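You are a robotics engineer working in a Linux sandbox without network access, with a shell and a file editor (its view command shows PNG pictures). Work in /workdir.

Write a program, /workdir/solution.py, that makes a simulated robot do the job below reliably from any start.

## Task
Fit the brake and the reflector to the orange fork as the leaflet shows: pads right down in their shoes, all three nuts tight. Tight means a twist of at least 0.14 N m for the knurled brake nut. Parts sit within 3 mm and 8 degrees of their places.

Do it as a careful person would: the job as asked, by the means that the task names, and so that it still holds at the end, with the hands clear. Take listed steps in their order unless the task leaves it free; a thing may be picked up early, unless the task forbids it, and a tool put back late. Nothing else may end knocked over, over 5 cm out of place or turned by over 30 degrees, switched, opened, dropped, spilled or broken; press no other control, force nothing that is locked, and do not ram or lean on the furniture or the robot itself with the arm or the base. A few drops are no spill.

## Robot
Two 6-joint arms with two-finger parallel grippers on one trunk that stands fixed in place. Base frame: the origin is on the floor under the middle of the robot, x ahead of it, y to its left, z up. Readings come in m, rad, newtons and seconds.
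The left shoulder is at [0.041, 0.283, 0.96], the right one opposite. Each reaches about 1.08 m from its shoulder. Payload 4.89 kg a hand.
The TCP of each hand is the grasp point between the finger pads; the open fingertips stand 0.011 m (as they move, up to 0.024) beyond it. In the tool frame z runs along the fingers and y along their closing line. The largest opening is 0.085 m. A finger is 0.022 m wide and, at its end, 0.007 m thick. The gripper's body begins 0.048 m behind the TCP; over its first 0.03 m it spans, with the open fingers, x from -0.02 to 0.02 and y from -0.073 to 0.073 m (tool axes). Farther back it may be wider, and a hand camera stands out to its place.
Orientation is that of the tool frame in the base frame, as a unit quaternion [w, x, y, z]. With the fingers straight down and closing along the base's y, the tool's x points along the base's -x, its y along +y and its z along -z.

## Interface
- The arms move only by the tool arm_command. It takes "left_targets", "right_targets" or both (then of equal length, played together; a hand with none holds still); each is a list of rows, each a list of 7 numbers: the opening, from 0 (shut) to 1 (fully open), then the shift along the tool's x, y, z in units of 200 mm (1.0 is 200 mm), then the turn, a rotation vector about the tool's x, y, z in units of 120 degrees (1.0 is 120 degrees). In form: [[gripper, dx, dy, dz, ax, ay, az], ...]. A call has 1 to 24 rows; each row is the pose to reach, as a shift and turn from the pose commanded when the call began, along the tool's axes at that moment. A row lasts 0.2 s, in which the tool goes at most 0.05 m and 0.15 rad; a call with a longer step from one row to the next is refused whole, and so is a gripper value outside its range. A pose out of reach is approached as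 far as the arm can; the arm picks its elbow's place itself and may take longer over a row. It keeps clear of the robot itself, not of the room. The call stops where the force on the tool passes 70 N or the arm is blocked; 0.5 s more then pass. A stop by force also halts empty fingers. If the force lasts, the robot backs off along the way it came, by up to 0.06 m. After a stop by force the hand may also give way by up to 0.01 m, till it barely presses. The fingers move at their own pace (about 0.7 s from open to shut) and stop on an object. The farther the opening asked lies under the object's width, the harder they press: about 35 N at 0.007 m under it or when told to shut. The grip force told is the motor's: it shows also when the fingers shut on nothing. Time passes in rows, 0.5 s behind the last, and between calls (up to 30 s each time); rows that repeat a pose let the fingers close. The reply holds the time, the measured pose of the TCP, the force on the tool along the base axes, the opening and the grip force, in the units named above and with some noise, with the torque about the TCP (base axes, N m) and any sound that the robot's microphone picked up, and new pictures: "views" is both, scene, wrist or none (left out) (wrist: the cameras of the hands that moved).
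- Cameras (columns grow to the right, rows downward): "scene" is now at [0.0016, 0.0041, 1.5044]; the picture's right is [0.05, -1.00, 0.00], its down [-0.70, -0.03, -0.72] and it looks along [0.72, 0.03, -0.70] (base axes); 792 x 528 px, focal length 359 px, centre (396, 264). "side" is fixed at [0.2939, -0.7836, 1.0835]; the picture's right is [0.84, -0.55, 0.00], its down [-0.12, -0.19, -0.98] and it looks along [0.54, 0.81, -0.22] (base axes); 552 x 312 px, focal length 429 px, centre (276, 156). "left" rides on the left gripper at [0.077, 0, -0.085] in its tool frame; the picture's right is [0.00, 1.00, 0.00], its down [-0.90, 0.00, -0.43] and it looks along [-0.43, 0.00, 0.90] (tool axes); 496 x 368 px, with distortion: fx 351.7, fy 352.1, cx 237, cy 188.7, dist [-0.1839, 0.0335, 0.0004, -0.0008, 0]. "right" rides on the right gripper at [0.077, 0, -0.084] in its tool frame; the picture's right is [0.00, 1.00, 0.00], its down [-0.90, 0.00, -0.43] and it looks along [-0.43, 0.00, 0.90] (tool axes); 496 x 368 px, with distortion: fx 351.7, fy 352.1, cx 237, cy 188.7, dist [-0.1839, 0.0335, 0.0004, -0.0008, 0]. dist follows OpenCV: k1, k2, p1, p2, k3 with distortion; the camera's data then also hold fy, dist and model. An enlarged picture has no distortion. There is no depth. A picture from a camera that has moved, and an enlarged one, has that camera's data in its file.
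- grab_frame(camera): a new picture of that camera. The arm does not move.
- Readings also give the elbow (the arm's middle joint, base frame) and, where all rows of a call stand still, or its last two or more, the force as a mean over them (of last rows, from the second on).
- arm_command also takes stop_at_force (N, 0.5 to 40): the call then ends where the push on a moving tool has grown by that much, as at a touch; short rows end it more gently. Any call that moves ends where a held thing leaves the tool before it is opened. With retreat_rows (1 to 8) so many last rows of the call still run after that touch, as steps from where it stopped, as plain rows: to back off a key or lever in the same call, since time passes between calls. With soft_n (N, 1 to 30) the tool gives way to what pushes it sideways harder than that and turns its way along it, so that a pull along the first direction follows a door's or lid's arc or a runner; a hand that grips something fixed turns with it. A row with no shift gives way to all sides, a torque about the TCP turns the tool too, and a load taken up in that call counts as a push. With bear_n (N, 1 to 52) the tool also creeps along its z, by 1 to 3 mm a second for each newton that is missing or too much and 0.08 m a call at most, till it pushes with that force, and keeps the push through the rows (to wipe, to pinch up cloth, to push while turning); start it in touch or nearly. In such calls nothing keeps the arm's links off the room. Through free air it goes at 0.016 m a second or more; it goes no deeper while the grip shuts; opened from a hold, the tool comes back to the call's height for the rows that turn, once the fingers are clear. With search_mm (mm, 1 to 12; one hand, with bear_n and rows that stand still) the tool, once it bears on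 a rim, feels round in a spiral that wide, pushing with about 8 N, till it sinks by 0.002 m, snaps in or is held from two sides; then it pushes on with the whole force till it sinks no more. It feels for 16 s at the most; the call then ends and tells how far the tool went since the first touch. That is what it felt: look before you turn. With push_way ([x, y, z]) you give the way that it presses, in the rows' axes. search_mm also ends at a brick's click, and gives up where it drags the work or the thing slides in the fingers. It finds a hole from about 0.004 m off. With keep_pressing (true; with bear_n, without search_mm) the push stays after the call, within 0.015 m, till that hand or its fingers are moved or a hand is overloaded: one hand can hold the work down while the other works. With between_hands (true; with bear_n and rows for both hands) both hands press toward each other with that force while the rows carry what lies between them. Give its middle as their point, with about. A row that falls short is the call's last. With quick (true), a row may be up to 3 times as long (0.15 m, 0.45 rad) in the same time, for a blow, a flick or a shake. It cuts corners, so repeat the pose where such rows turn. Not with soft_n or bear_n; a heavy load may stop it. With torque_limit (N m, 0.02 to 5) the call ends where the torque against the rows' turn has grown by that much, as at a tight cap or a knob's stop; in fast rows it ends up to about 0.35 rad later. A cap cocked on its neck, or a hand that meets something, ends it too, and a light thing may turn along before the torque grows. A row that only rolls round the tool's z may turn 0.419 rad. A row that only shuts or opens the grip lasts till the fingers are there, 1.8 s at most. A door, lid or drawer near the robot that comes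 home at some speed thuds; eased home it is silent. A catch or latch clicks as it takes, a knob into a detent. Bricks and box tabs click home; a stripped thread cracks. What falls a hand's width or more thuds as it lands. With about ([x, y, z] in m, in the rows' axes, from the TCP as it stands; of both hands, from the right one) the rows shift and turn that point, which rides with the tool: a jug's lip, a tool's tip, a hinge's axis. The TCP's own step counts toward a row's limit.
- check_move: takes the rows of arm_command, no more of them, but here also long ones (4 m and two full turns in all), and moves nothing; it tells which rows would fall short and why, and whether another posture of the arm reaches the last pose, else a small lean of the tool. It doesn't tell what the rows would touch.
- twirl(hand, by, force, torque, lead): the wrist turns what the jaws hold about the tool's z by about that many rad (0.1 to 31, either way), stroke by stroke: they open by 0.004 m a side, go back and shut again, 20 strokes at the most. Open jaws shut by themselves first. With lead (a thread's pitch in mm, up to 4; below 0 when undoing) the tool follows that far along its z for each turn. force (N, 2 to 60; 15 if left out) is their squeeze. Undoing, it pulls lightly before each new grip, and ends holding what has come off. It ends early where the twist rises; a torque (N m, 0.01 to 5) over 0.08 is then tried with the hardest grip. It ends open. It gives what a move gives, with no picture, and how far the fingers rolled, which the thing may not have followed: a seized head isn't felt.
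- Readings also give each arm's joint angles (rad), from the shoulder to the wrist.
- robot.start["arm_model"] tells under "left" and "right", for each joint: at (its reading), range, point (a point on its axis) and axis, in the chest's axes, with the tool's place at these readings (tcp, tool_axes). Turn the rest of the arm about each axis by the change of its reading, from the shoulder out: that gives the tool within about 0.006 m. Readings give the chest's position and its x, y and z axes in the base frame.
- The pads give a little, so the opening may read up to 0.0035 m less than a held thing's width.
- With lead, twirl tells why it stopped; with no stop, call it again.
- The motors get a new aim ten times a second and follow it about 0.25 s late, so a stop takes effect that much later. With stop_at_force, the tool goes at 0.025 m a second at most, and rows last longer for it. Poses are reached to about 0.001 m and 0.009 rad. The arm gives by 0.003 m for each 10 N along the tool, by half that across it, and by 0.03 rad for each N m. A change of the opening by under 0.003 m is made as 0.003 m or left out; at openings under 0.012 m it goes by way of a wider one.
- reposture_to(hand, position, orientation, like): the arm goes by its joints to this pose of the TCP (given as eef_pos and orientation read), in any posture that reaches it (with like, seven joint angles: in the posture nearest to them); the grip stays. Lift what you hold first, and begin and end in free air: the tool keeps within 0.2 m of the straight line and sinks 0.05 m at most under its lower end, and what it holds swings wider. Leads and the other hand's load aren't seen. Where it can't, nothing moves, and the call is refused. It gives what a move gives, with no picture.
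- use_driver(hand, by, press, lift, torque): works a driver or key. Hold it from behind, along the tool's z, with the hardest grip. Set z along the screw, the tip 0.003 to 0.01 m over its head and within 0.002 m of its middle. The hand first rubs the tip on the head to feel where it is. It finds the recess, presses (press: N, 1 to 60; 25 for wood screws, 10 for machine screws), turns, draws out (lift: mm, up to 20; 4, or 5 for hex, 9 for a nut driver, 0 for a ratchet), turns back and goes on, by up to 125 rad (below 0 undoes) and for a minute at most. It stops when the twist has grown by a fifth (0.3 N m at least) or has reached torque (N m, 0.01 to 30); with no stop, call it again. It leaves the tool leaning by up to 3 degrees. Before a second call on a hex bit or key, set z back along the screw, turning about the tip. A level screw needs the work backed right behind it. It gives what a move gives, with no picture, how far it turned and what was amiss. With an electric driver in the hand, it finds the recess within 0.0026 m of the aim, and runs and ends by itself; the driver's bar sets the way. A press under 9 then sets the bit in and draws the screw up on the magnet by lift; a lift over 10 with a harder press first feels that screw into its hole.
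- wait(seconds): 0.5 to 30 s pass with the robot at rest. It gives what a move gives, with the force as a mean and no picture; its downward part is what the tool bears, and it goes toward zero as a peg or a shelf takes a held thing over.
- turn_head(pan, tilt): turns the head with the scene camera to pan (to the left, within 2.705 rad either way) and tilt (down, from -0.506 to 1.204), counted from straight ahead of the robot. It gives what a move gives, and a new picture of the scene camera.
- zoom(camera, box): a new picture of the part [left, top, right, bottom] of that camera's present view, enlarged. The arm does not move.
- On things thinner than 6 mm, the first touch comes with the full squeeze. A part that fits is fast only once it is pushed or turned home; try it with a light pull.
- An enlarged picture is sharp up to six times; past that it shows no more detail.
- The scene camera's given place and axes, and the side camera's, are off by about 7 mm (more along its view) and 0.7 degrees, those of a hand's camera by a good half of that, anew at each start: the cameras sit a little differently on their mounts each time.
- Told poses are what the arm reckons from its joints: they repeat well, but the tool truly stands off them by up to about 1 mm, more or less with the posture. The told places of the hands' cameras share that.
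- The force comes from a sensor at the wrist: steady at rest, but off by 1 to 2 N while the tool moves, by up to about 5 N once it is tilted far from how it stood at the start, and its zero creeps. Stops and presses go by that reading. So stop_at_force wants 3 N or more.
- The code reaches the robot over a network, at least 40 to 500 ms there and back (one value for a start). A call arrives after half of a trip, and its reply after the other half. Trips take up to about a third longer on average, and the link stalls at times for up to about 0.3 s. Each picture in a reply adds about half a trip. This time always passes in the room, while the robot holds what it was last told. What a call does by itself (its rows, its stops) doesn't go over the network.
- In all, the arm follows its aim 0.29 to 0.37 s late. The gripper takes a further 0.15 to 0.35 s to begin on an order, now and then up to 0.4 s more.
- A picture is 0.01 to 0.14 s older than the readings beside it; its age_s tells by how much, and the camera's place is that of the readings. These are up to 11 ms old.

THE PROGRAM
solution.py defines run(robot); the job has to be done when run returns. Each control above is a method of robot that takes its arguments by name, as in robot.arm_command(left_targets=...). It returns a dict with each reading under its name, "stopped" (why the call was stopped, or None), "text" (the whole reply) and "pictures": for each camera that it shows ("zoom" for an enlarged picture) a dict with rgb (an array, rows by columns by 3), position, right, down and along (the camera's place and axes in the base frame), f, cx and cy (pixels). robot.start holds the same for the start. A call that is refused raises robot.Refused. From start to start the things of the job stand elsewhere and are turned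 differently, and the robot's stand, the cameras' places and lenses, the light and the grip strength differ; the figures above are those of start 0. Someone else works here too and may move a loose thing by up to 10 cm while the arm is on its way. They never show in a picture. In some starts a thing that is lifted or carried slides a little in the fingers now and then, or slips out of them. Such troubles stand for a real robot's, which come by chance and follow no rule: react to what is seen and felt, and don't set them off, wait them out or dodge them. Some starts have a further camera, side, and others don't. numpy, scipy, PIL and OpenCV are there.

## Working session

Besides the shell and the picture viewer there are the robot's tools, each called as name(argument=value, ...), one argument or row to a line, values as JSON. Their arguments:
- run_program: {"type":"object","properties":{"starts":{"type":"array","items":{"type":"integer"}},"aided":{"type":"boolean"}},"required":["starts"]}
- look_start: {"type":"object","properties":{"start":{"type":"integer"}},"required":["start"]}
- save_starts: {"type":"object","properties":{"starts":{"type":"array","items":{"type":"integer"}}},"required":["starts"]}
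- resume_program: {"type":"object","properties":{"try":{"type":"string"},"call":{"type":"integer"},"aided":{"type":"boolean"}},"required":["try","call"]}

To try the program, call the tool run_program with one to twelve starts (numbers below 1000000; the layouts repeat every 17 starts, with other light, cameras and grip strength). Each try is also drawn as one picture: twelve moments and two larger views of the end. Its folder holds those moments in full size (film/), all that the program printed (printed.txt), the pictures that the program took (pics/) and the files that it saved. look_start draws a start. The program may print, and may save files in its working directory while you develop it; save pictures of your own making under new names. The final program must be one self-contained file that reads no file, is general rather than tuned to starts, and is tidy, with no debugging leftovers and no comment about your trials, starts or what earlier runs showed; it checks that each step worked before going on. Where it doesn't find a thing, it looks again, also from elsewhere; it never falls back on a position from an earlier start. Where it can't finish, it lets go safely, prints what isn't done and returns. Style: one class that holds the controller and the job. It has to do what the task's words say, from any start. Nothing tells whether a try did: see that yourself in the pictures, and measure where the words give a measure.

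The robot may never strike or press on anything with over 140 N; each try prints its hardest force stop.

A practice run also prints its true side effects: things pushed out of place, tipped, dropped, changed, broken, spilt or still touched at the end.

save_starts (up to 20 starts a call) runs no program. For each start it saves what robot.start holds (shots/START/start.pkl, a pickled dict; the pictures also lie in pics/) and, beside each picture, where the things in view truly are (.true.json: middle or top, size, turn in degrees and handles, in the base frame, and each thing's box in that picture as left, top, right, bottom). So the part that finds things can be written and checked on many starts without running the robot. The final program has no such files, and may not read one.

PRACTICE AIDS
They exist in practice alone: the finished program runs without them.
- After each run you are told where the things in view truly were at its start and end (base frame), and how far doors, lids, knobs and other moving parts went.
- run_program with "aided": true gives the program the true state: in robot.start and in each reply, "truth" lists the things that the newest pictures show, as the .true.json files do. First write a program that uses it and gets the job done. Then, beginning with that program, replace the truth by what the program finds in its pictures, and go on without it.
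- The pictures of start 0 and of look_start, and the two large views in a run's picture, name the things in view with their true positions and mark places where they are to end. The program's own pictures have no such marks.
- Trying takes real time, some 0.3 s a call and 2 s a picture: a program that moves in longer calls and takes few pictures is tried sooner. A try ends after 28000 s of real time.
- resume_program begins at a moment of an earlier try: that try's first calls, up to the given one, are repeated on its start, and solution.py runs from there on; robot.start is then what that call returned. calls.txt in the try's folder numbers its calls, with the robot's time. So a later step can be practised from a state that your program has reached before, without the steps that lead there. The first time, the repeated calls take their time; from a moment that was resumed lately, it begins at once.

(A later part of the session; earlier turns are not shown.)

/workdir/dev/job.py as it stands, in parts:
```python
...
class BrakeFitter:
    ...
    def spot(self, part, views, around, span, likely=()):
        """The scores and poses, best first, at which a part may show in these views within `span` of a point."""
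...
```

```bash
cd /workdir; sed -n 1,330p src/e_job.py
```

```text
    # ---- finding the kit

    def lay_out(self):
        """The fixtures of the kit's board, and its parts with the holders in which to seek them first."""
        self.board, self.fork = Record(name="board", pose=np.eye(4)), make_thing("fork", STUDS, np.eye(4))
        rests = [make_thing("rest", rest(), shift(x, -135)) for x in (-345, 235)]
        pockets = [make_thing("pocket", pocket(), shift(x, -175)) for x in (-165, -120)]
        pegs = [make_thing("peg", peg(), shift(*place)) for place in
                ((-65, -185), (-17, -185), (-65, -130), (-17, -130), (50, -160), (100, -160), (150, -160))]
        posts = [make_seat(thing, shift(z=42), 8) for thing in rests]
        slots = [make_seat(thing, turn(z=angle), 14, 2) for thing in pockets for angle in (0, np.pi)]
        pins = [make_seat(thing, shift(z=12), 7) for thing in pegs]

        def rolled(*angles):
            return [turn(x=angle * DEG) for angle in angles]

        def rings(name, radius, height, colour, levels, stands):
            sites = [((0, 0, z), 0, 2 * radius, (z - levels[0]) / 100) for z in levels]
            return [make_part(name, ring(radius, height), colour, pose_on(stand), sites, stands, is_round=True,
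                              flip=shift(z=height) @ turn(x=np.pi), lying=rolled(0, 90)[:1 + (height > 5)])
                    for stand in stands]

        self.arms = [make_part(name, brake_arm(side), "grey", None,
                               [((30, 20.2 * side, z), 0, 18, abs(z - 4) / 200) for z in (6, -4, 12, -14, -26)]
                               + [((0, 0, 9), (90 + off) * DEG, 23, abs(off) / 300) for off in (0, -15, 15, -30, 30, -40, 40)],
                               posts, [(-4, 0, 16), (4, 0, 16), (70, 0, 16)],
                               lying=rolled(55 * side, 90, -90, 180), propped=rolled(0, 28 * side))
                     for name, side in (("clamp arm", -1), ("cradle arm", 1))]
        self.pads = [make_part("pad", pad(), "red", thing.pose,
                               [((0, 0, z), 90 * DEG, 7.9, 0) for z in (54, 57)] + [((0, -2, z), 0, 12, 0.3) for z in (54, 57)],
                               slots, sight=22 * DEG, flip=shift(z=60) @ turn(y=np.pi), propped=rolled(0),
                               lying=[turn(x=90 * DEG) @ turn(z=angle * DEG) for angle in (0, 106, 180)]) for thing in pockets]
        self.washers = rings("washer", 9, 2, "brass", (1,), pins[:2])
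        self.sleeves = rings("sleeve", 7, 12, "grey", (9,), pins[2:4])
        self.nuts = rings("nut", 9, 10, "grey", (6, 8, 10), pins[4:])
        self.booster = make_part("booster", booster(), "red", shift(-385, 0, 12),
                                 [((29.9 + 51.7 * np.cos(angle), 50 * np.sin(angle), z), angle, 18.5, z / 20)
                                  for z in (3, 5.5) for angle in np.arange(-105, 106, 15) * DEG],
                                 marks=[(x, y, 5) for x in (-5, 3) for y in (-42, 42)], flip=shift(z=5) @ turn(x=np.pi))
        self.reflector = make_part("reflector", reflector(), "grey", shift(331, 0, 10),
                                   [((x, 0, 5), 90 * DEG, 52, 0) for x in (42, 50)]
                                   + [((46, y, z), 0, 36, z / 20) for y in (-19, -15, 15, 19) for z in (4, 6)],
                                   marks=[(0, 0, 3), (19, 0, 3)], lying=rolled(0, 90, -90, 180))
        rails = ([box(x - 3, x + 3, -58, 58, 0, 12) for x in (-363, -323)]
                 + [box(x - 3, x + 3, -26, 26, 0, 10) for x in (345, 381)])
        self.fixtures = [self.fork, make_thing("jig", JIG + rails, np.eye(4)), *rests, *pockets, *pegs]
        self.parts = [*self.arms, *self.pads, *self.washers, *self.sleeves, self.booster, *self.nuts, self.reflector]
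        for part in self.parts:
            part.grasps, part.widths, part.looseness = self.grasps(part)

    def spot_jig(self, views, guesses):
        """The kit's rough pose from the orange fork over its blue plate, or None."""
        plate = np.array([(x, y, 6.0) for x in range(-180, 220, 22) for y in (-60, 0, 60)])
        legs = filling(make_shape(LEGS), 90)
        poses, scores = hunt(blob_scorer(views, [("orange", legs), ("blue", plate)], 20), guesses, legs, LEVEL, 20, 2)
        return poses[0] if scores[0] > 0.08 else None

    def survey(self):
        for hand in HANDS:
            self.hand = hand
            self.park()
        guesses = twist([(x, y, BENCH_HEIGHT, 0, 0, angle * DEG) for x in range(550, 1200, 25)
                         for y in range(-450, 451, 30) for angle in range(0, 360, 12)])
        for pan in (0, 0.4, -0.4):
            self.reply = self.robot.turn_head(pan=pan, tilt=0.7)
            self.kit = self.spot_jig([make_view(self.reply["pictures"]["scene"])], guesses)
            if self.kit is not None:
                break
        else:
            raise RuntimeError("the fork is not in sight")
        views = {}
        for hand, x in (("right", 270), ("left", -320)):
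            self.use(hand)
            views[hand] = self.calibrate(np.array([x, -150, 15]))
        self.find_kit()
        for arm, hand, x in zip(self.arms, ("right", "left"), (270, -320)):
            arm.last_seen = shift(x, -150)
            arm.pose = next((pose for _, pose in self.spot(arm, views[hand], np.array([x, -150]), 170)), None)

    def calibrate(self, point):
        """Learn how the camera of the hand in use sits on its mount; gives the views used."""
        views = [view for aside in ((-70, -25, 0), (0, 45, 20), (70, -25, 0))
                 for view in self.inspect(point + aside, 140, 1)]
        for distance, half in ((210, 80), (250, 100)):
            views += self.inspect(point, half, 5, distance)
            result = calibrate(views)
            if result is not None:
                self.mount[self.hand] = result[0]
                for view in views:
                    view.camera = view.told @ result[0]
                return views
        raise RuntimeError(f"the {self.hand} camera shows too little to measure by")

    def find_kit(self):
        """Measure the kit's pose with the camera of the hand in use."""
        for distance in (220, 260, 300):
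            views = self.inspect(np.array([40, 0, 60]), 0.5 * distance, 3, distance)
            guesses = self.kit @ twist([(x, y, 0, 0, 0, angle * DEG) for x in range(-120, 121, 15)
                                        for y in range(-120, 121, 15) for angle in range(-30, 31, 6)])
            rough = self.spot_jig(views, guesses)
            if rough is not None:
                self.kit = fit(views, make_shape(STUDS + PLATE), rough, np.array([8, 4, 4, 0, 0, 0.02]),
                               screens=[(make_shape(LEGS, 50), rough)])[0]
                self.kit, score = fit(views, self.fork.shape, self.kit, np.array([1.5, 1.5, 1.5, 0, 0, 0.005]),
                                      screens=self.screens(self.fork))
                if score > 0.4:
                    return
        raise RuntimeError("the fork's studs can't be made out")

    # ---- finding the parts

    def spot(self, part, views, around, span, likely=()):
        """The scores and poses, best first, at which a part may show in these views within `span` of a point."""
        steps = np.linspace(-span, span, int(2 * span / np.clip(part.size / 2, 5, 14)) + 1)
        places = twist([(around[0] + x, around[1] + y, 0, 0, 0, angle * DEG) for x in steps for y in steps
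                        for angle in (range(0, 180, 30) if part.is_round else range(0, 360, 18))])
        places[:, 2, 3] = ground(places[:, :3, 3])
        places = self.kit @ places[places[:, 2, 3] < 10]
        if not views or not len(places):
            return []
        known = [(thing.shape, self.kit @ thing.pose) for thing in self.things(part, *self.fixtures[1:])]
        blobs, guesses = blob_scorer(views, [(part.colour, part.filling[:40])], 8, known), list(likely)

        def score(poses, blur):
            return blobs(poses, blur) + outline_scores(views, part.shape, poses, blur / 2)

        for lie in part.lying + part.propped:
            poses = ranked(blobs, places @ lie, 5)[0][:1500]
            for jitter in (LEVEL, np.ones(6)):
                guesses += list(inv(self.kit) @ hunt(score, poses, part.filling, jitter, 3 + part.size / 12, 2)[0])
        guesses = list(likely) + list(inv(self.kit) @ ranked(score, self.kit @ guesses, 1.5)[0][:6])
        others = np.array([(other.pose @ other.middle)[:3, 3] for other in self.things(part, *self.fixtures)])
        found = []
        for pose, score in sorted((self.measure_loose(part, views, guess) for guess in guesses), key=lambda pair: -pair[1]):
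            middle = (pose @ part.middle)[:3, 3]
            if score > 0.36 and heights(part, pose).min() > -4 and norm(others - middle, axis=1).min() > 5.5:
                found.append((score, pose))
                others = np.vstack([others, middle])
        return found

    def face(self, point):
        """Use the hand that can look at a point of the kit's frame from the most sides."""
        point = carry(self.kit, point[None])[0]
        self.use(max(HANDS, key=lambda hand: len(list(self.vantages(hand, point, 220))) + 2 * (hand == self.hand)))

    def confirm(self, part, pose, least):
        """Look closely whether a part lies at about this pose, and note it if it shows well enough."""
        middle = (pose @ part.middle)[:3, 3]
        views = self.inspect(middle, part.size + 18, 4, 170)
        for score, pose in self.spot(part, views, middle, 12, [pose]):
            if score > least:
                part.pose = shift(z=-min(heights(part, pose).min(), 0)) @ pose
                return True
        return False

    def search(self, part, seat):
        """Find a part: first where it was last seen, then all over the board and round it."""
        last = (part.last_seen @ part.middle)[:3, 3]
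        likely = [part.last_seen, pose_on(seat, seat.drop * seat.threaded)] + [pose_on(stand) for stand in part.stands]
        places = sorted((np.array([x, y, 10]) for x in range(-450, 451, 180) for y in (-190, -50, 90)),
                        key=lambda place: norm(place - last))
        for distance, least in ((250, 0.62 if part.is_round else 0.46), (210, 0.57 if part.is_round else 0.4)):
            for place in [np.r_[last[:2], min(last[2], 40)]] + places:
                self.face(place)
                near = [pose for pose in likely if norm((pose[:3, 3] - place)[:2]) < 100]
                found = self.spot(part, self.inspect(place, 130, 3, distance), place, 130, near)
                if any(self.confirm(part, pose, least) for _, pose in found[:3]):
                    return
        raise LookupError(f"the {part.name} is nowhere to be seen")

    # ---- planning

    def strain(self, hand, tools, rise, sight=None):
        """What each tool pose costs in reach, lean and the slant of its sight; endless where it won't do."""
        spare = np.minimum(reach(hand, tools), reach(hand, shift(z=rise) @ tools))
        lean = np.arccos(-tools[..., 2, 2].clip(-1, 1))
        slant = np.arccos(-(tools[..., 2, :3] @ unit(PINCH - self.eye[hand][:3, 3])).clip(-1, 1))
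        cost = 0.15 * lean + 0.03 * np.maximum(0, 25 - spare)
        if sight is None:
            cost += 0.4 * slant ** 2
        else:
            cost += 1.2 * (slant - sight) ** 2 + (slant < sight / 2)
        return np.where((spare > 2) & (lean < 66 * DEG) & (slant < 80 * DEG), cost, np.inf)

    def approach(self, tool):
        """The way off a part: as near straight up as the open fingers allow."""
        return unit(UP - tool[:3, 1] * tool[2, 1])

    def grasps(self, part):
        """The tool's poses in a part's frame that grip it, their widths, and their costs in hold and view."""
        offsets = np.array([(0, 4), (0, 8), (0, 14), (6, 5), (-6, 5), (4, 7), (-4, 7), (8.5, 2), (-8.5, 2)]
                           + [(0, 1), (10, 0.7), (-10, 0.7)] * int(np.ptp(part.shape.points, axis=0).min() < 9))
        swings = np.array([turn(z=flip) @ turn(y=roll * DEG) for flip in (-np.pi / 2, np.pi / 2)
                           for roll in np.arange(0, 360, 7.5) if abs(roll - 180) < 113 or len(part.flips) == 1])
        hold = np.minimum(offsets[:, 1], 11 - abs(offsets[:, 0]))
        looseness = np.tile(np.maximum(0, 4 / hold - 0.5), len(swings))
        eye, results = self.eye["left"], []
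        for point, heading, width, cost in part.sites:
            site = shift(*point) @ turn(z=heading)
            tips = np.array([shift(across, 0, depth - finger_tip(width)) for across, depth in offsets])
            tools = (site @ swings[:, None] @ tips).reshape(-1, 4, 4)
            marks = carry(inv(tools), part.marks).reshape(-1, 3)
            rays = carry(inv(eye), marks)
            unseen = (abs(rays[:, :2]) > rays[:, 2:] * [0.75, 0.56]).any(1) | hidden(fingers(width).solids, marks, eye[:3, 3])
            results.append((tools, np.full(len(tools), width), cost + looseness + 0.008 * abs((inv(site) @ part.middle)[1, 3])
                            + 2 * unseen.reshape(len(tools), -1).mean(1) ** 2))
        return [np.concatenate(column) for column in zip(*results)]

    def make_ends(self, part, pose, variants, price, others):
        """For each hand, what each grasp of a part costs at one end of a move, with a `price` for the tool's poses.

        The part is gripped as if turned by one of the variants, which leave it looking the same.
        """
        tools, ends = pose @ variants @ part.grasps[:, None], {}
        for hand in HANDS:
            costs = price(hand, tools)
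            ends[hand] = Record(pose=pose, variants=variants, costs=costs, least=costs.min(1), chosen={}, others=others)
        return ends

    def pickings(self, part, pose):
        """The ends at which a part is taken up; a grip like one that failed there costs more."""
        def price(hand, tools):
            costs = self.strain(hand, self.kit @ tools, 40)
            for miss in part.misses:
                likeness = (tools[..., :3, 1] @ miss[:3, 1] * (tools[..., :3, 2] @ miss[:3, 2])) ** 8
                costs += likeness / (1 + (norm((tools - miss)[..., :3, 3], axis=-1) / 25) ** 2)
            return costs

        flips = [flip for flip in part.flips if (pose @ flip)[2, 2] > -0.7] or part.flips
        return self.make_ends(part, pose, np.vstack([flip @ part.spins for flip in flips]), price, self.obstacles(part))

    def placings(self, part, seat):
        """The ends at which a part is set on a seat; a nut needs room for its first turn too."""
        def price(hand, tools):
            costs = self.strain(hand, self.kit @ tools, seat.depth + 7, None if seat.base is self.board else part.sight)
            return np.max([np.roll(costs, count, 1) for count in range(round(first_turn / SPIN) + 1)], 0)

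        pose, first_turn, others = pose_on(seat, seat.drop), FIRST_TURN * seat.threaded, self.obstacles(part)
        if seat.threaded:
            others = carry(swung(pose, np.eye(4), 0, first_turn, 0.3), others).reshape(-1, 3)
        return self.make_ends(part, pose, part.spins, price, others)

    def refine(self, part, hand, end, number):
        """Choose the variant for a grasp at one end, with its clearance counted into the cost.

        The open fingers must clear the other things and the part itself, the shut ones only the former.
        """
        costs, both = end.costs[number], np.vstack([end.others, carry(end.pose, part.cloud)])
        order, end.least[number], end.chosen[number] = np.argsort(costs), np.inf, None
        for index in (*order[:6], *order[6::3]):
            if costs[index] >= end.least[number]:
                break
            tool = end.pose @ end.variants[index] @ part.grasps[number]
            room, way = np.inf, self.approach(tool)
            for back, spread, cloud in ((0, 6, both), (0, 0, end.others), (10, 6, both), (25, 6, both), (50, 6, both)):
                if room > 0.8:
                    room = min(room, self.clearance(hand, shift(*back * way) @ tool, part.widths[number] + spread, cloud))
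            cost = costs[index] + 0.4 * max(0, 2.7 - room)
            if room > 0.8 and cost < end.least[number]:
                end.least[number], end.chosen[number] = cost, end.variants[index]

    def plan(self, part, pickings, placings, limit=np.inf):
        """The cheapest hand and grasp that suit both ends of a move, or None if none costs less than the limit."""
        best = None
        for hand in sorted(HANDS, key=lambda hand: hand != self.hand):
            first, last = pickings[hand], placings[hand]
            while True:
                totals = part.looseness + first.least + last.least + 0.2 * (hand != self.hand)
                number = totals.argmin()
                if totals[number] >= limit:
                    break
                rough = [end for end in (first, last) if number not in end.chosen]
                if rough:
                    self.refine(part, hand, rough[0], number)
                else:
                    limit = totals[number]
                    best = Record(cost=limit, hand=hand, width=part.widths[number], grasp=part.grasps[number],
                                  turned=first.chosen[number], spin=last.chosen[number])
        return best

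    def plan_strokes(self, nut, seat):
        """The hand, its grasp at mid stroke and its swing each way that turn a nut on its stud."""
        axis, cloud, best = pose_on(seat), self.obstacles(nut), Record(merit=-np.inf)
        spins = np.array([turn(z=angle) for angle in np.arange(0, 360, 5) * DEG])
        for hand, lean in itertools.product(HANDS, np.arange(-60, 61, 6) * DEG):
            side = np.copysign(11, lean)
            lowest_corner = shift(side * (abs(lean) / (45 * DEG) - 1), 0, 2.5)
            grasps = spins @ lowest_corner @ leaning(lean, 0) @ shift(side, 0, -finger_tip(NUT_WIDTH))
            free = np.array([reach(hand, self.kit @ tool) > 6 and reach(hand, shift(z=20) @ self.kit @ tool) > 2
                             and self.clearance(hand, tool, NUT_WIDTH + 6, cloud) > 1.8 for tool in axis @ grasps])
            for count in range(1, 9):
                free = free & np.roll(free, 1) & np.roll(free, -1)
                merit = count - 2 * abs(lean) - 2 * (hand != self.hand) - (lean < 0)
                if free.any() and merit > best.merit:
                    roomy = np.argmax(np.where(free, reach(hand, self.kit @ axis @ grasps), -1))
                    best = Record(merit=merit, hand=hand, grasp=grasps[roomy], swing=5 * count * DEG)
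        if best.merit == -np.inf:
            raise RuntimeError("no hand can turn the nut")
        return best

    def bare_spots(self, part):
        """Seats on the open board for a part, one for each way that it can lie and point."""
        cloud = self.obstacles(part)
        places = sorted(itertools.product((-290, -230, 200, 300), (-120, -195)),
                        key=lambda place: norm(np.subtract(place, (part.pose @ part.middle)[:2, 3])))
        for lie in part.lying:
            for heading in range(0, 360, 360 if part.is_round and lie[2, 2] > 0.5 else 45):
                poses = (shift(*place) @ turn(z=heading * DEG) @ lie for place in places)
                free = (pose for pose in poses if self.part_clearance(part, pose, cloud) > 14)
                yield from (make_seat(self.board, pose, 0) for pose in itertools.islice(free, 1))

    def route(self, part, seat):
        """The first move on a part's cheapest way to its seat, which may lead over stands and spots for new grips."""
        stands = [stand for stand in part.stands
                  if not any(is_caught(other, stand) for other in self.things(part, *self.fixtures))]
        goal, *stops = (Record(seat=stop, pose=pose_on(stop), cost=np.inf, placings=None, first=None)
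                        for stop in (seat, *stands, *self.bare_spots(part)))
        here = Record(pose=part.pose, cost=0.0, first=None)
        while here is not None and here.cost < goal.cost:
            stops, pickings = [stop for stop in stops if stop is not here], self.pickings(part, here.pose)
            for stop in (goal, *stops):
                spent = here.cost + REGRIP_COST * (stop is not goal)
                limit = min(stop.cost, goal.cost - 0.5 * (stop is not goal)) - spent
                if limit > 0.1:
                    stop.placings = stop.placings or self.placings(part, stop.seat)
                    plan = self.plan(part, pickings, stop.placings, limit)
                    if plan is not None:
                        stop.cost, stop.first = spent + plan.cost, here.first or Record(seat=stop.seat, **vars(plan))
            here = min(stops, key=lambda stop: stop.cost, default=None)
```

```bash
cd /workdir; sed -n 330,690p src/e_job.py
```

```text
            here = min(stops, key=lambda stop: stop.cost, default=None)
        return goal.first

    # ---- measuring

    def lose(self, part, pose, why="is not where it should be"):
        """Note that a part has to be sought anew, beginning at this pose."""
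        part.last_seen, part.pose = inv(self.kit) @ pose, None
        if part is self.load:
            self.load = None
        raise RuntimeError(f"the {part.name} {why}")

    def measure_part(self, part, views, guess, place, height, tilt):
        """The pose in the kit's frame of a part near a guess, and how well it shows there."""
        guess, slack = self.kit @ guess, np.array([place, place, height, tilt, tilt, 0.03 * place])
        pose, score = fit(views, part.shape, guess, slack, shift(*(guess @ part.middle)[:3, 3]), self.screens(part))
        return inv(self.kit) @ pose, score

    def measure_loose(self, part, views, guess):
        """Like measure_part for a part at any tilt; it is taken to lie or stand squarely if it shows as well so."""
        guess = max((guess @ flip for flip in part.flips), key=lambda pose: pose[2, 2])
        pose, score = self.measure_part(part, views, guess, 2, 2, 0.06)
        square, rival = self.measure_part(part, views, squared(part, pose), 1, 1, 0)
        return (square, rival) if rival > score - 0.03 else (pose, score)

    def measure_load(self):
        """See how the part lies in the fingers. One view tells little along its line of sight, so that stays."""
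        part, tool, (across, _, along) = self.load, self.tool(self.hand), PINCH - self.eye[self.hand][:3, 3]
        guess, pinch, screens = tool @ self.grip, tool @ shift(*PINCH) @ turn(y=np.arctan2(across, along)), self.screens()
        view = self.look((guess @ part.middle)[:3, 3], part.size + 12)
        pose, score = fit([view], part.shape, guess, np.array([0.8, 0.5, 0.3, 0.01, 0.015, 0.03]), pinch, screens)
        if score < 0.7:
            slid, better = fit([view], part.shape, guess, np.array([4, 0.7, 0.5, 0.02, 0.15, 0.1]), pinch, screens)
            pose = slid if better > max(0.45, score + 0.13) else pose
        self.grip = inv(tool) @ pose

    def measure_base(self, base, views, point):
        """See where the fork, a stand or a fitted part is near a point."""
        if base is self.board:
            return
        is_part = any(base is part for part in self.parts)
        pose, score = fit(views, base.shape, self.kit @ base.pose,
                          np.array([1.5, 1.5, 0.8, 0, 0, 0.04 if is_part else 0.001]), shift(*point), self.screens(base))
        if score < 0.35:
            raise RuntimeError(f"the {base.name} can't be made out")
        if is_part:
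            base.pose = inv(self.kit) @ pose
        else:
            self.kit = pose @ inv(base.pose)

    def place_of(self, seat, height=0.0):
        return self.kit @ pose_on(seat, height)

    def height_over(self, seat):
        return (self.tool(self.hand) @ self.grip - self.place_of(seat))[2, 3]

    def check_seat(self, part, seat):
        """See how far down its way to a seat a part has come that was just let go."""
        point = (self.place_of(seat) @ part.middle)[:3, 3]
        self.opening[self.hand] = 70
        views = self.look_twice(self.aim[self.hand], point, part.size + 22)
        part.pose = pose_on(seat)
        self.measure_base(seat.base, views, point)
        part.pose, least = None, 0.42
        for height in np.arange(0, seat.depth / 2 + 6, 4):
            pose, score = self.measure_part(part, views, pose_on(seat, height), 1, 2, 0.02)
            if score > least:
                part.pose, least = pose, score + 0.05
            if least > 0.65:
                break
        if part.pose is None:
            self.lose(part, self.place_of(seat))

    # ---- handling

    def come_to(self, part, plan):
        """Bring the open hand over a part, and see where it lies now."""
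        self.use(plan.hand)
        middle = (part.pose @ part.middle)[:3, 3]
        views = self.inspect(middle, part.size + 14, 2, 170)
        tool = self.kit @ part.pose @ plan.turned @ plan.grasp
        self.opening[self.hand] = 70
        self.travel(shift(*45 * self.approach(tool)) @ tool, land=False)
        views.append(self.look(carry(self.kit, middle[None])[0], part.size + 10))
        pose, score = self.measure_part(part, views, part.pose, 2, 1, 0.01 if part.is_round else 0.05)
        if score < 0.38:
            self.lose(part, self.kit @ part.pose)
        part.pose = self.measure_part(part, views[-1:], pose, 0.6, 0.1, 0.002)[0] @ plan.turned

    def take(self, part, plan, seat):
        """Grip a part; a flat one on the board is taken with the fingertips down on the wood."""
        self.come_to(part, plan)
        tool, sink = self.kit @ part.pose @ plan.grasp, 2 * (heights(part, part.pose).max() < 7)
        way = self.approach(tool)
        part.misses.append(part.pose @ plan.grasp)
        self.set_opening(plan.width + 6)
        self.settle(shift(*20 * way) @ tool, inv(plan.grasp), 0, 0.7)
        goal = shift(*-(20 + sink) * way) @ self.aim[self.hand]
        if self.move(goal, 2.5, stop_at_force=5) and norm((self.tool(self.hand) - goal)[:3, 3]) > 2 + sink:
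            raise RuntimeError(f"the fingers met something beside the {part.name}")
        self.set_opening(0)
        self.load, self.width, self.origin = part, plan.width, make_seat(self.board, part.pose, 0)
        self.grip = twist(untwist(inv(self.tool(self.hand)) @ tool) * [1, 0, 1, 0, 1, 0]) @ inv(plan.grasp)
        for stand in (seat, *part.stands):
            if is_caught(part, stand):
                self.origin = make_seat(stand.base, stand.pose @ turn(z=offset(part, stand)[5]), stand.depth, stand.drop)

    def line_up(self, seat, spin, aside):
        """Bring the held part right over a seat, by what the camera shows of both."""
        part, point = self.load, self.place_of(seat, seat.depth - 8)[:3, 3]
        views = self.look_twice(self.place_of(seat, seat.depth + 12) @ spin @ inv(self.grip), point, 30 + part.size / 2)
        self.measure_load()
        self.measure_base(seat.base, views, point)
        home = pose_on(seat, seat.drop) @ spin @ inv(self.grip)
        if seat is not self.origin and self.clearance(self.hand, home, self.width, self.obstacles()) < -3:
            raise RuntimeError(f"the {part.name} has slid too far in the fingers")
        hover = shift(*aside) @ self.place_of(seat, seat.depth + 5) @ spin @ inv(self.grip)
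        self.travel(shift(z=6) @ hover)
        self.settle(hover, self.grip, part.size / 2, 0.35 + part.size / 500)

    def slide(self, seat, height, step, **options):
        """Move the held part along its way to a seat, to this height over it."""
        way = (self.kit @ seat.base.pose)[:3, 2] * (height - self.height_over(seat))
        return self.move(shift(*way) @ self.aim[self.hand], step, **options)

    def bear_down(self, idle, force):
        """Press down in short steps, giving way to the side; says whether the part slid on."""
        caught = self.tool(self.hand)[2, 3]
        for _ in range(14):
            push = self.force() - idle
            if push[2] > force:
                break
            if push[2] < 2 and self.tool(self.hand)[2, 3] < caught - 2.5:
                return True
            step = np.clip(0.15 * (force - push[2]), 0.6, 1.4)
            self.move(shift(*(0.12 * push[:2]).clip(-0.6, 0.6), -step) @ self.aim[self.hand])
        return False

    def insert(self, seat, push):
        """Lower the held part onto a seat; says whether it has gone so far that it may be let go."""
        idle = self.force()
        for _ in range(6):
            if not self.slide(seat, seat.drop if seat.drop and not seat.threaded else -5, 0.8, stop_at_force=4):
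                break
            if self.height_over(seat) < seat.drop + 1.5 and not push:
                break
            if not self.bear_down(idle, max(push, 7)):
                break
        if seat.threaded:
            return self.catch_thread(seat, idle)
        return self.height_over(seat) < max(seat.drop + 3, seat.depth / 2)

    def catch_thread(self, seat, idle):
        """Turn the nut that rests on its stud; says whether it then holds against a light pull."""
        self.follow(swung(self.place_of(seat), self.aim[self.hand], 0, -FIRST_TURN))
        for _ in range(7):
            self.move(shift(z=1.5) @ self.aim[self.hand])
            if (self.force() - idle)[2] < -3.5:
                return True
        return False

    def place(self, seat, spin):
        """Bring the held part onto a seat, feeling round a little at need; says whether it got there."""
        for count, aside in enumerate(((0, 0), (0, 0), (0.9, 0), (-0.9, 0), (0, 0.9), (0, -0.9))):
            if count:
                self.slide(seat, seat.depth + 10, 5)
            self.line_up(seat, spin, aside)
            if self.insert(seat, seat.push):
                return True
        return False

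    def swing(self, turning, end, opening, **options):
        """Set the opening, then swing the hand round a nut's axis to this angle from mid stroke."""
        tool, aim = turning.axis @ turning.grasp, self.aim[self.hand]
        start = untwist(inv(turning.axis) @ aim @ inv(turning.grasp))[5]
        poses = [aim] * int(opening != self.opening[self.hand]) + list(swung(turning.axis, tool, start, end)[1:])
        self.play([(pose, opening) for pose in poses], **options)

    def stroke(self, turning):
        """Go back open, grip and turn clockwise; a side pull from the nut shows where its axis truly is."""
        self.swing(turning, turning.swing, NUT_WIDTH + 6)
        self.take_bearings(0.7)
        idle = self.force()
        self.swing(turning, -turning.swing, 0, torque_limit=0.45)
        turning.axis = shift(*(0.04 * (self.force() - idle)[:2]).clip(-0.3, 0.3)) @ turning.axis

    def twist_held(self, turning):
        """The most twist that the nut takes as the fingers turn on it, less the sensor's own reading."""
        angles, twists = np.linspace(20, -20, 13) * DEG, []
        for opening in (NUT_WIDTH + 6, 0):
            self.swing(turning, angles[0], NUT_WIDTH + 6)
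            for angle in angles:
                self.swing(turning, angle, opening)
                lever = (self.tool(self.hand) - turning.axis)[:3, 3] / 1000
                twists.append(self.reply[f"{self.hand}_torque"][2] + np.cross(lever, self.force())[2])
        idle, gripping = np.reshape(twists, (2, -1))
        return np.convolve(gripping - np.polyval(np.polyfit(angles, idle, 1), angles), np.ones(3) / 3, "valid").max()

    def reach_nut(self, nut, seat):
        """Bring the open fingers round a nut on its stud; gives the plan for turning it."""
        plan = self.plan_strokes(nut, seat)
        self.use(plan.hand)
        views = self.inspect(nut.pose[:3, 3], 35, 3, 170)
        self.measure_base(seat.base, views, (self.kit @ nut.pose)[:3, 3])
        pose, score = self.measure_part(nut, views, nut.pose, 1, 2, 0)
        if score < 0.42:
            self.lose(nut, self.kit @ nut.pose)
        nut.pose = pose
        plan.axis = self.kit @ shift(*pose[:2, 3], pose_on(seat)[2, 3])
        self.opening[self.hand] = NUT_WIDTH + 8
        self.travel(shift(z=20) @ plan.axis @ plan.grasp)
        if self.move(plan.axis @ plan.grasp, 2.5, stop_at_force=5):
            raise RuntimeError("the fingers met something beside the nut")
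        return plan

    def screw(self, nut, seat):
        """Run a nut down its thread and tighten it with the hardest grip; says whether it is down and fast."""
        turning = self.reach_nut(nut, seat)
        for turns in (offset(nut, seat)[2] / PITCH + 0.7, 1.2, 1.2):
            if nut.twist < SURELY_TIGHT:
                for _ in range(max(2, round(turns * np.pi / turning.swing))):
                    self.stroke(turning)
                nut.twist = max(nut.twist, self.twist_held(turning))
        self.draw_off(NUT_WIDTH)
        self.check_seat(nut, seat)
        return nut.twist > 0.7 * TIGHT and offset(nut, seat)[2] < 2.5

    def draw_off(self, width):
        """Open the fingers from a thing of this width and take them away."""
        self.set_opening(width + 6)
        self.move(shift(*35 * self.approach(self.aim[self.hand])) @ self.aim[self.hand], 12)

    def let_go(self, seat):
        """Open the fingers from the held part, and see how it has come to lie on this seat."""
        part, self.load = self.load, None
        part.pose = inv(self.kit) @ self.tool(self.hand) @ self.grip
        if seat is not self.origin:
            part.misses.clear()
        self.draw_off(self.width)
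        self.check_seat(part, seat)

    def carry_on(self, part, seat):
        """Carry a part to its seat, or to where it can be gripped better for that."""
        plan, part.nudges = self.route(part, seat), 0
        if plan is None:
            self.lose(part, self.kit @ part.pose, "can't be gripped where it lies")
        self.take(part, plan, seat)
        self.slide(self.origin, self.origin.depth + 15, 5)
        if not self.place(plan.seat, plan.spin):
            raise RuntimeError(f"the {part.name} won't go into its place")
        self.let_go(plan.seat)

    def nudge(self, part, seat):
        """Grip a part that is on its way down to its seat, turn it true and press it home."""
        part.nudges += 1
        plan = self.plan(part, self.pickings(part, part.pose), self.placings(part, seat))
        if plan is not None:
            self.take(part, plan, seat)
            askew = 0 if part.is_round else offset(part, seat)[5]
            self.follow(swung(self.place_of(seat), self.aim[self.hand], 0, -askew, 0.02))
            self.insert(seat, seat.push * (1 + part.nudges))
            self.let_go(seat)

    def recover(self):
        """After a mishap, back off, measure the kit anew, and put back what is still held."""
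        self.take_bearings(0)
        if self.load is None:
            self.draw_off(min(self.gap(self.hand), 79))
        else:
            self.move(shift(z=50) @ self.aim[self.hand], 5, stop_at_force=15)
        self.find_kit()
        if self.load is not None:
            self.place(self.origin, np.eye(4))
            self.let_go(self.origin)

    def advance(self, part, seat):
        """Take the next step in fitting a part; says whether it is fitted."""
        if part.pose is None:
            self.search(part, seat)
        if is_on(part, seat):
            return not seat.threaded or self.screw(part, seat)
        if is_caught(part, seat) and part.nudges < 2 and not seat.threaded:
            self.nudge(part, seat)
        else:
            self.carry_on(part, seat)
        return False

    def put_on(self, part, seat):
        """Fit a part, going on after each mishap."""
        trouble, part.fitted, part.nudges = None, False, 0
        for _ in range(18):
            try:
                if trouble is not None:
                    self.recover()
                trouble = None
                part.fitted = self.advance(part, seat)
                if part.fitted:
                    return
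            except (RuntimeError, self.robot.Refused) as error:
                trouble = error
        raise RuntimeError(trouble or f"the {part.name} won't go right down")

    # ---- the job

    def steps(self):
        """The leaflet's parts in order, each with its seat. An arm is set true again once it has its pad."""
        def on_studs(parts, z, **more):
            return [(part, make_seat(self.fork, stud @ shift(z=z), 43 - z, **more)) for part, stud in zip(parts, (FAR, NEAR))]

        arms = on_studs(self.arms, 0, play=2.2, slew=1.5 * DEG)
        pads = [(part, make_seat(arm, shift(30, 23.4 * side, -33) @ turn(z=(side < 0) * np.pi), 49, push=10, play=2.2))
                for part, arm, side in zip(self.pads, self.arms, (-1, 1))]
        return [*arms, pads[0], arms[0], pads[1], arms[1],
                *on_studs(self.washers, 16, drop=9, play=4), *on_studs(self.sleeves, 18, drop=2),
                (self.booster, make_seat(self.fork, shift(z=96), 13)),
                *on_studs(self.nuts, 35, drop=5, play=9, threaded=True),
                (self.reflector, make_seat(self.fork, CROWN, 13, play=2.5, slew=5 * DEG)),
                (self.nuts[2], make_seat(self.fork, CROWN @ shift(z=3), 10, drop=5, play=9, threaded=True))]

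    def lay_down(self):
        """Lower what is still held till it touches, and open the fingers."""
        if self.load is not None:
            self.move(shift(z=-400) @ self.aim[self.hand], 4, stop_at_force=4)
            self.load = None
            self.draw_off(self.width)

    def give_up(self, why):
        """Let go safely, take the hands away and say what isn't done."""
        for action in [self.recover] * (self.load is not None) + [self.lay_down, self.park]:
            with contextlib.suppress(RuntimeError, self.robot.Refused):
                action()
        print(f"Stopped: {why}. Not fitted:", ", ".join(part.name for part in self.parts if not part.fitted))

    def work(self):
        """Do the leaflet's steps in order, then take the hands away."""
        steps = self.steps()
        try:
            self.survey()
            for done, (part, seat) in enumerate(steps, 1):
                self.put_on(part, seat)
                if not any(later.base is part for _, later in steps[done:]):
                    part.pose = pose_on(seat)
            self.park()
        except (RuntimeError, LookupError, self.robot.Refused) as trouble:
            self.give_up(trouble)
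        for nut in self.nuts:
            if nut.fitted and nut.twist < TIGHT:
                print(f"A nut may not be tight: the fingers slipped on it at {nut.twist:.3f} N m.")


def run(robot):
    BrakeFitter(robot).work()
```

```bash
cd /workdir; cat dev/make.sh dev/full.py dev/harness.py; cat dev/spotcheck.py; cat dev/off.py; ls runs; ls runs/* | tail -20
```

```text
#!/bin/bash
# usage: make.sh [dev-tail]; builds dev/job.py and solution.py
cd /workdir; cat src/[a-e]_*.py > dev/job.py
if [ -n "$1" ]; then printf 'import sys; sys.path.insert(0,"/workdir/dev")\n' > solution.py; cat dev/job.py dev/harness.py "$1" >> solution.py; else cp dev/job.py solution.py; fi
def run(robot):
    j=begin(robot)
    try: j.work()
    except Exception: print('Stopped CRASH',traceback.format_exc()[-600:])
    print('RESULT',sum(p.fitted for p in j.parts),round(time.time()-_S.t0),round(time.process_time()))
    if j.load is None: verdict(j)


# ================= dev harness
import pickle,time,os,traceback,inspect as _ins
np.set_printoptions(precision=2,suppress=True,linewidth=170)
import builtins
def print(*a):
    with open('log.txt','a') as f: builtins.print(*a,file=f)
    if str(a[0]).startswith(('Stopped','RESULT')): builtins.print(*a)
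_S=Record(n=0,calls=0,job=None,t0=time.time(),truth=[])
def _draw(view,items,screens=(),up=1.):
    im=(255*(view.rgb/255.)**.75).astype('u1')
    for m,T,col in items:
        k=visible(view,m,T,screens);uv=project(view,carry(T,m.points[k]))
        for u,v in uv: cv2.circle(im,(int(u*16),int(v*16)),12,col,-1,cv2.LINE_AA,4)
    return im
_fit=fit
def _things(r):
    T=r.get('truth')
    return [] if not T else T['things'] if isinstance(T,dict) else T
def _err(shape,T):
    j=_S.job;p=[p for p in j.parts if p.shape is shape]
    if not p or j.kit is None: return ''
    p=p[0];c=carry(T,((shape.points.min(0)+shape.points.max(0))/2)[None])[0]
    L=[t for t in _S.truth if p.name.split()[0] in t['name'] and not(p.name=='booster' and 'sleeve' in t['name']) and not(p.name=='reflector' and 'nut' in t['name'])]
    if not L: return ''
    t=min(L,key=lambda t:norm(1000*np.array(t['centre'])-c));e=(c-1000*np.array(t['centre']))@j.kit[:3,:3]
    yw='' if p.is_round else f" dyaw {(np.degrees(np.arctan2(T[1,0],T[0,0]))-t['yaw']+180)%360-180:.0f}"
    return f"err {np.round(e,1)}{yw} tilt {np.degrees(np.arccos(T[2,2].clip(-1,1))):.0f}/{t.get('tilt')}"
def fit(views,shape,guess,slack,about=None,screens=()):
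    T,q=_fit(views,shape,guess,slack,about,screens);_S.n+=1
    f=_ins.currentframe().f_back;who=f.f_code.co_name
    while who.startswith('<') or who=='measure_part': f=f.f_back;who=f.f_code.co_name
    ab=guess if about is None else about;d=untwist(inv(ab)@T@inv(guess)@ab)*[1,1,1,57.3,57.3,57.3]
    print(f'  fit{_S.n:03d} {who} q={q:.2f}',np.round(d,1),_err(shape,T))
    if views: cv2.imwrite(f'f{_S.n:03d}_{who}.jpg',_draw(views[0],[(shape,T,(0,255,0))],screens)[...,::-1],[1,88])
    if q<.5 and who!='spot': pickle.dump(([Record(**{**v.__dict__,'edges':None,'image':None}) for v in views],shape,guess,slack,about,screens),open(f'f{_S.n:03d}.pkl','wb'))
    return T,q
class _Robot:
    def __init__(s,r): s._r=r;s.start=r.start;s.Refused=r.Refused
    def __getattr__(s,k):
        def f(**a):
            r=getattr(s._r,k)(**a);_S.calls+=1
            if _things(r): _S.truth=_things(r)
            if r.get('stopped'): print(f'  STOP call {_S.calls}:',r['stopped'][:110])
            if 'sound' in r or 'hear' in r.get('text','').lower(): print(f'  SOUND call {_S.calls}:',r.get('sound'))
            return r
        return f
def _trace(name):
    g=getattr(BrakeFitter,name,None)
    if g is None: return
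    def f(s,*a,**k):
        t=time.time()
        try: r=g(s,*a,**k)
        except (RuntimeError,LookupError) as e:
            if not hasattr(e,'told'): e.told=1;print(f'{_S.calls} t={s.reply["time_s"]:.0f} TROUBLE in {name}: {e}'+('' if type(e) in(RuntimeError,LookupError) else traceback.format_exc()))
            raise
        arg=' '.join(x.name for x in a if hasattr(x,'name'))
        if name=='route' and r is None: txt='NONE'
        elif name in('plan','route'):
            txt= f'cost {r.cost:.2f} {r.hand} w{r.width} seat {r.seat.base.name} '
            if r.cost<np.inf:
                txt+=f'g{np.round(carry(r.grasp,PINCH[None])[0])} '
                for T in (s.kit@(a[1] if name=='plan' else a[0].pose)@r.turned@r.grasp,s.kit@pose_on(r.seat)@r.spin@r.grasp):
                    txt+=f'[lean {np.degrees(np.arccos(-T[2,2].clip(-1,1))):.0f} az {np.degrees(np.arctan2(T[1,2],T[0,2])):.0f} camz {T[2,0]:.1f} spare {reach(r.hand,T):.0f}]'
        elif name=='plan_strokes': T=s.kit@a[1].base.pose@a[1].pose@r.grasp;txt=f'{r.hand} swing {r.swing/DEG:.0f} lean {np.degrees(np.arccos(-T[2,2].clip(-1,1))):.0f} az {np.degrees(np.arctan2(T[1,2],T[0,2])):.0f} camz {T[2,0]:.1f} spare {reach(r.hand,T):.0f}'
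        else: txt='' if r is None else f'{len(r)} found' if isinstance(r,list) else str(r)[:60]
        if name in('put_on','survey'): save(s)
        if name=='check_seat': txt=f'off {np.round(offset(a[0],a[1])*[1,1,1,57.3,57.3,57.3],1)}'
        h=s.hand;print(f'{_S.calls} t={s.reply["time_s"]:.0f} {name} {arg}: {txt}'+('' if name in('plan','route') else f' gap {s.gap(h):.1f} F {s.force()}')+(f' h {s.height_over(a[0]):.1f}' if name in('slide','insert') else '')+f' ({time.time()-t:.0f}s)')
        return r
    setattr(BrakeFitter,name,f)
for _n in 'survey calibrate find_kit spot route take line_up slide bear_down insert check_seat put_on screw search confirm nudge recover plan_strokes catch_thread twist_held'.split(): _trace(_n)
_KEEP='aim opening lens eye mount hand kit grip width'.split()
def save(j):
    d={k:getattr(j,k,None) for k in _KEEP};parts=[(p.pose,p.fitted,p.last_seen,p is j.load) for p in j.parts]
    pickle.dump((d,parts,_S.calls,_S.n),open(f'state{_S.calls}.pkl','wb'));print('SAVED',_S.calls)
def begin(robot,state=None):
    r=_Robot(robot)
    if state is None: _S.job=BrakeFitter(r);return _S.job
    j=BrakeFitter.__new__(BrakeFitter);d,parts,_S.calls,_S.n=pickle.load(open('/workdir/runs/'+state,'rb'));j.__dict__.update(d);j.robot=r;j.reply=robot.start
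    j.lay_out();j.load=None;_S.job=j
    for p,(p.pose,p.fitted,p.last_seen,held) in zip(j.parts,parts):
        if held: j.load=p
    return j
def show(j,tag=''):
    h=j.hand;print(tag,_S.calls,'tcp',(inv(j.kit)@j.tool(h))[:3,3],'F',j.force(),'T',np.round(j.reply[h+'_torque'],3).tolist(),'gap',round(j.gap(h),1),j.reply[h+'_grasp_force'])
def snap(j,name,point=None,half=None):
    v=j.look(None if point is None else carry(j.kit,np.array([point],float))[0],half);cv2.imwrite(name+'.jpg',_draw(v,[])[...,::-1]);return v
def tru(j):
    r=j.robot.grab_frame(camera=j.hand)
    for t in r['truth']['things'] if isinstance(r['truth'],dict) else r['truth']:
        if 'nut' in t['name'] and t['centre'][2]>.8: print('   truth',t['centre'],t['yaw'],t['tilt'])
def yaw(j,point):
    r=j.robot.grab_frame(camera=j.hand);T=r['truth']['things'] if isinstance(r['truth'],dict) else r['truth']
    T=[t for t in T if 'nut' in t['name'] and norm(1000*np.array(t['centre'][:2])-point[:2])<10]
    return (T[0]['yaw'],T[0]['centre']) if T else None
def tz(j,axis): return j.reply[f"{j.hand}_torque"][2] + np.cross((j.tool(j.hand) - axis)[:3, 3] / 1000, j.force())[2]
def ang(j,axis,tool): return untwist(inv(axis) @ j.tool(j.hand) @ inv(tool) @ axis)[5]
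def verdict(j):
    if 'truth' not in j.robot.start: return
    seen={}
    for x in (20,135):
        j.inspect(np.array([x,0,80]),60,1,260)
        for cam in (j.hand,'scene'):
            r=j.robot.grab_frame(camera=cam)
            for t in r['truth']['things'] if isinstance(r['truth'],dict) else r['truth']: seen[t['name'],tuple(t['centre'])]=t
    jig=[t for t in seen.values() if t['name']=='fork jig']
    K=shift(*1000*np.array(jig[0]['centre'][:2]),739)@turn(z=jig[0]['yaw']*DEG)@shift(-2.5) if jig else j.kit
    for t in sorted(seen.values(),key=lambda t:t['name']):
        print('TRUE',t['name'],np.round(carry(inv(K),1000*np.array([t['centre']]))[0]),(t['yaw']-(jig[0]['yaw'] if jig else -90)+180)%360-180,t.get('tilt'))
    j.park()
from off import *
from plancheck import kit_of
def one(a):
    run,n=a;L=[f'START {n}'];j=BrakeFitter(R0(n));t=time.time()
    sc=sorted(glob.glob(f'/workdir/runs/{run}_start{n}/pics/*_scene.png'))[1]
    guesses = twist([(x, y, BENCH_HEIGHT, 0, 0, angle * DEG) for x in range(550, 1200, 25) for y in range(-450, 451, 30) for angle in range(0, 360, 12)])
    H=job.hunt
    def hunt2(*a,**k):
        r=H(*a,**k);L.append(f'   hunt {np.round(r[1],3)}');return r
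    job.hunt=hunt2
    K=j.spot_jig([pic(sc)],guesses);true=kit_of(n)
    L.append(f' jig {untwist(inv(true)@K) if K is not None else None} {time.time()-t:.0f}s')
    Z=zooms(run,n,0,999);V={}
    for h,fs in (('right',Z[:8]),('left',Z[8:16])):
        vs=[pic(f) for f in fs];m=calibrate(vs)[0];j.mount[h]=m;V[h]=[pic(f,m) for f in fs]
    vs=[pic(f,j.mount['left']) for f in Z[16:19]];j.kit=K;j.hand='left'
    j.inspect=lambda *a:vs
    j.find_kit();L.append(f' kit {untwist(inv(true)@j.kit)}')
    for arm,hand,x in zip(j.arms,('right','left'),(270,-320)):
        t=time.time();P=j.spot(arm,V[hand],np.array([x,-150]),170)
        tr=[t for t in truth(n) if t['name'].startswith(arm.name[:5])][0];c=(arm.shape.points.min(0)+arm.shape.points.max(0))/2
        L.append(f' {arm.name} {len(P)} '+(f'err {carry(j.kit@P[0],c[None])[0]-1000*np.array(tr["centre"])}' if P else '')+f' {time.time()-t:.0f}s')
        arm.pose=P[0] if P else None
    job.hunt=H
    return '\n'.join(L)
if __name__=='__main__':
    from multiprocessing import Pool
    for r in Pool(2).imap(one,[(sys.argv[1],int(x)) for x in sys.argv[2:]]): print(r,flush=True)
# offline helpers
import sys,os,pickle,json,time; sys.path.insert(0,'/workdir/dev')
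import job; from job import *
from mont import mont
np.set_printoptions(precision=2,suppress=True,linewidth=170)
def old(run,hand):
    S=[p for p in pickle.load(open(f'/workdir/runs/{run}/shots.pkl','rb')) if p['hand']==hand and 'dist' not in p]
    x=np.load(f'/workdir/runs/{run}/cal_{hand}.npy')*[1000,1000,1000,1,1,1];out=[]
    for p in S:
        v=make_view(p,twist(x));v.tag=p['tag'];out.append(v)
    return out
def truth(start): return json.load(open(f'/workdir/shots/{start}/pics/000_scene.true.json'))['things']
def draw(view,items,up=1.5,crop=25,screens=()):
    im=cv2.resize((255*(view.rgb/255.)**.75).astype('u1'),None,fx=up,fy=up,interpolation=cv2.INTER_CUBIC);U=[np.zeros((0,2))]
    for n,(m,T) in enumerate(items):
        k=visible(view,m,T,screens);uv=(project(view,carry(T,m.points[k]))+.5)*up-.5;U.append(uv)
        for u,v in uv: cv2.circle(im,(int(u*16),int(v*16)),12,[(0,255,0),(0,255,255),(255,0,255)][n%3],-1,cv2.LINE_AA,4)
    U=np.vstack(U)
    if crop and len(U):
        a=np.maximum(U.min(0)-crop,0).astype(int);b=np.maximum(U.max(0)+crop,1).astype(int);im=im[a[1]:b[1],a[0]:b[0]]
    return im
def euler(T): return Rotation.from_matrix(T[:3,:3]).as_euler('ZYX',degrees=True)
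from PIL import Image
def pic(f,mount=np.eye(4)):
    d=json.load(open(f[:-4]+'.json'));d['rgb']=np.array(Image.open(f).convert('RGB'));return make_view(d,mount)
import glob,re
class R0:
    def __init__(s,n): s.start=pickle.load(open(f'/workdir/shots/{n%17}/start.pkl','rb'))
def states(run,n): return sorted(int(re.search(r'state(\d+)',f)[1]) for f in glob.glob(f'/workdir/runs/{run}_start{n}/state*.pkl'))
def load(run,n,c=None):
    j=BrakeFitter(R0(n));c=c or states(run,n)[0];d,parts,_,_=pickle.load(open(f'/workdir/runs/{run}_start{n}/state{c}.pkl','rb'));j.__dict__.update(d)
    for p,(p.pose,p.fitted,p.last_seen,held) in zip(j.parts,parts): pass
    return j
def zooms(run,n,c0,c1):
    return [f for f in sorted(glob.glob(f'/workdir/runs/{run}_start{n}/pics/*_zoom.png')) if c0<=int(os.path.basename(f).split('_')[0])<=c1]
002_start0
003_start0
004_start0
005_start12
005_start14
005_start2
005_start3
005_start4
005_start5
005_start6
005_start7
006_start0
007_start0
008_start0
009_start0
010_start0
011_start0
012_start0
013_start0
014_start0
015_start0
016_start0
017_start0
018_start0
019_start0
020_start0
021_start0
022_start0
022_start1
022_start2
022_start3
022_start4
022_start5
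023_start0
023_start11
023_start7
024_start0
024_start1
024_start10
024_start11
024_start12
024_start16
024_start2
024_start3
024_start4
024_start5
024_start6
024_start7
025_start107
025_start125
025_start143
025_start17
025_start179
025_start197
025_start215
025_start33
025_start35
025_start53
025_start71
025_start89
026_start17
026_start179
026_start197
026_start53
027_start20
027_start28
027_start29
027_start31
027_start39
027_start42
027_start45
027_start49
027_start50
027_start62
027_start63
027_start64
f415_spot.jpg
f416_spot.jpg
f417_spot.jpg
f418_confirm.jpg
f419_come_to.jpg
f420_come_to.jpg
f421_find_kit.jpg
f422_find_kit.jpg
f423_come_to.jpg
f424_come_to.jpg
f425_find_kit.jpg
f426_find_kit.jpg
film
film.png
log.txt
pics
printed.txt
solution.py
state44.pkl
state504.pkl
```

```bash
cd /workdir; dev/make.sh; cd dev; python3 - <<'E'
s=open('spotcheck.py').read()
s=s.replace("P=j.spot(arm,V[hand],np.array([x,-150]),170)","S=j.spot(arm,V[hand],np.array([x,-150]),170);P=[p for _,p in S]").replace("{len(P)} ","{[round(q,2) for q,_ in S]} ")
s=s.replace("r=H(*a,**k);L.append(f'   hunt {np.round(r[1],3)}');return r","r=H(*a,**k)\n        if a[4]==20: L.append(f'   hunt {np.round(r[1],3)}')\n        return r")
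open('spotcheck.py','w').write(s)
E
export OMP_NUM_THREADS=1; time /usr/bin/time -v python3 spotcheck.py 027 20 28 29 31 39 42 45 49 50 62 63 64 2>&1 | egrep -v '^\s+(Comm|User|Syst|Perc|Elap|Aver|Major|Minor|Volun|Invol|Swaps|File|Sock|Sign|Page|Exit)'
```

```text
bash: line 105: /usr/bin/time: No such file or directory
real	0m0.005s
user	0m0.001s
sys	0m0.005s
```

```bash
cd /workdir/dev; export OMP_NUM_THREADS=1; sed -i 's/^    job.hunt=H$/    job.hunt=H;import resource;L.append(f" maxrss {resource.getrusage(0).ru_maxrss\/\/1024}MB")/' spotcheck.py; time python3 spotcheck.py 027 20 28 29 31 39 42 45 49 50 62 63 64 2>&1
```

```text
multiprocessing.pool.RemoteTraceback: 
"""
Traceback (most recent call last):
  File "/workdir/dev/spotcheck.py", line 13, in one
    K=j.spot_jig([pic(sc)],guesses);true=kit_of(n)
                                         ~~~~~~^^^
  File "/workdir/dev/plancheck.py", line 3, in kit_of
    b=[t for t in truth(n) if t['name']=='brake booster'][0]['centre']
                  ~~~~~^^^
  File "/workdir/dev/off.py", line 12, in truth
    def truth(start): return json.load(open(f'/workdir/shots/{start}/pics/000_scene.true.json'))['things']
                                       ~~~~^^^^^^^^^^^^^^^^^^^^^^^^^^^^^^^^^^^^^^^^^^^^^^^^^^^^
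FileNotFoundError: [Errno 2] No such file or directory: '/workdir/shots/20/pics/000_scene.true.json'
"""

The above exception was the direct cause of the following exception:

Traceback (most recent call last):
  File "/workdir/dev/spotcheck.py", line 30, in <module>
    for r in Pool(2).imap(one,[(sys.argv[1],int(x)) for x in sys.argv[2:]]): print(r,flush=True)
             ~~~~~~~~~~~~^^^^^^^^^^^^^^^^^^^^^^^^^^^^^^^^^^^^^^^^^^^^^^^^^^
FileNotFoundError: [Errno 2] No such file or directory: '/workdir/shots/20/pics/000_scene.true.json'
real	0m1.220s
user	0m1.752s
sys	0m0.277s
```

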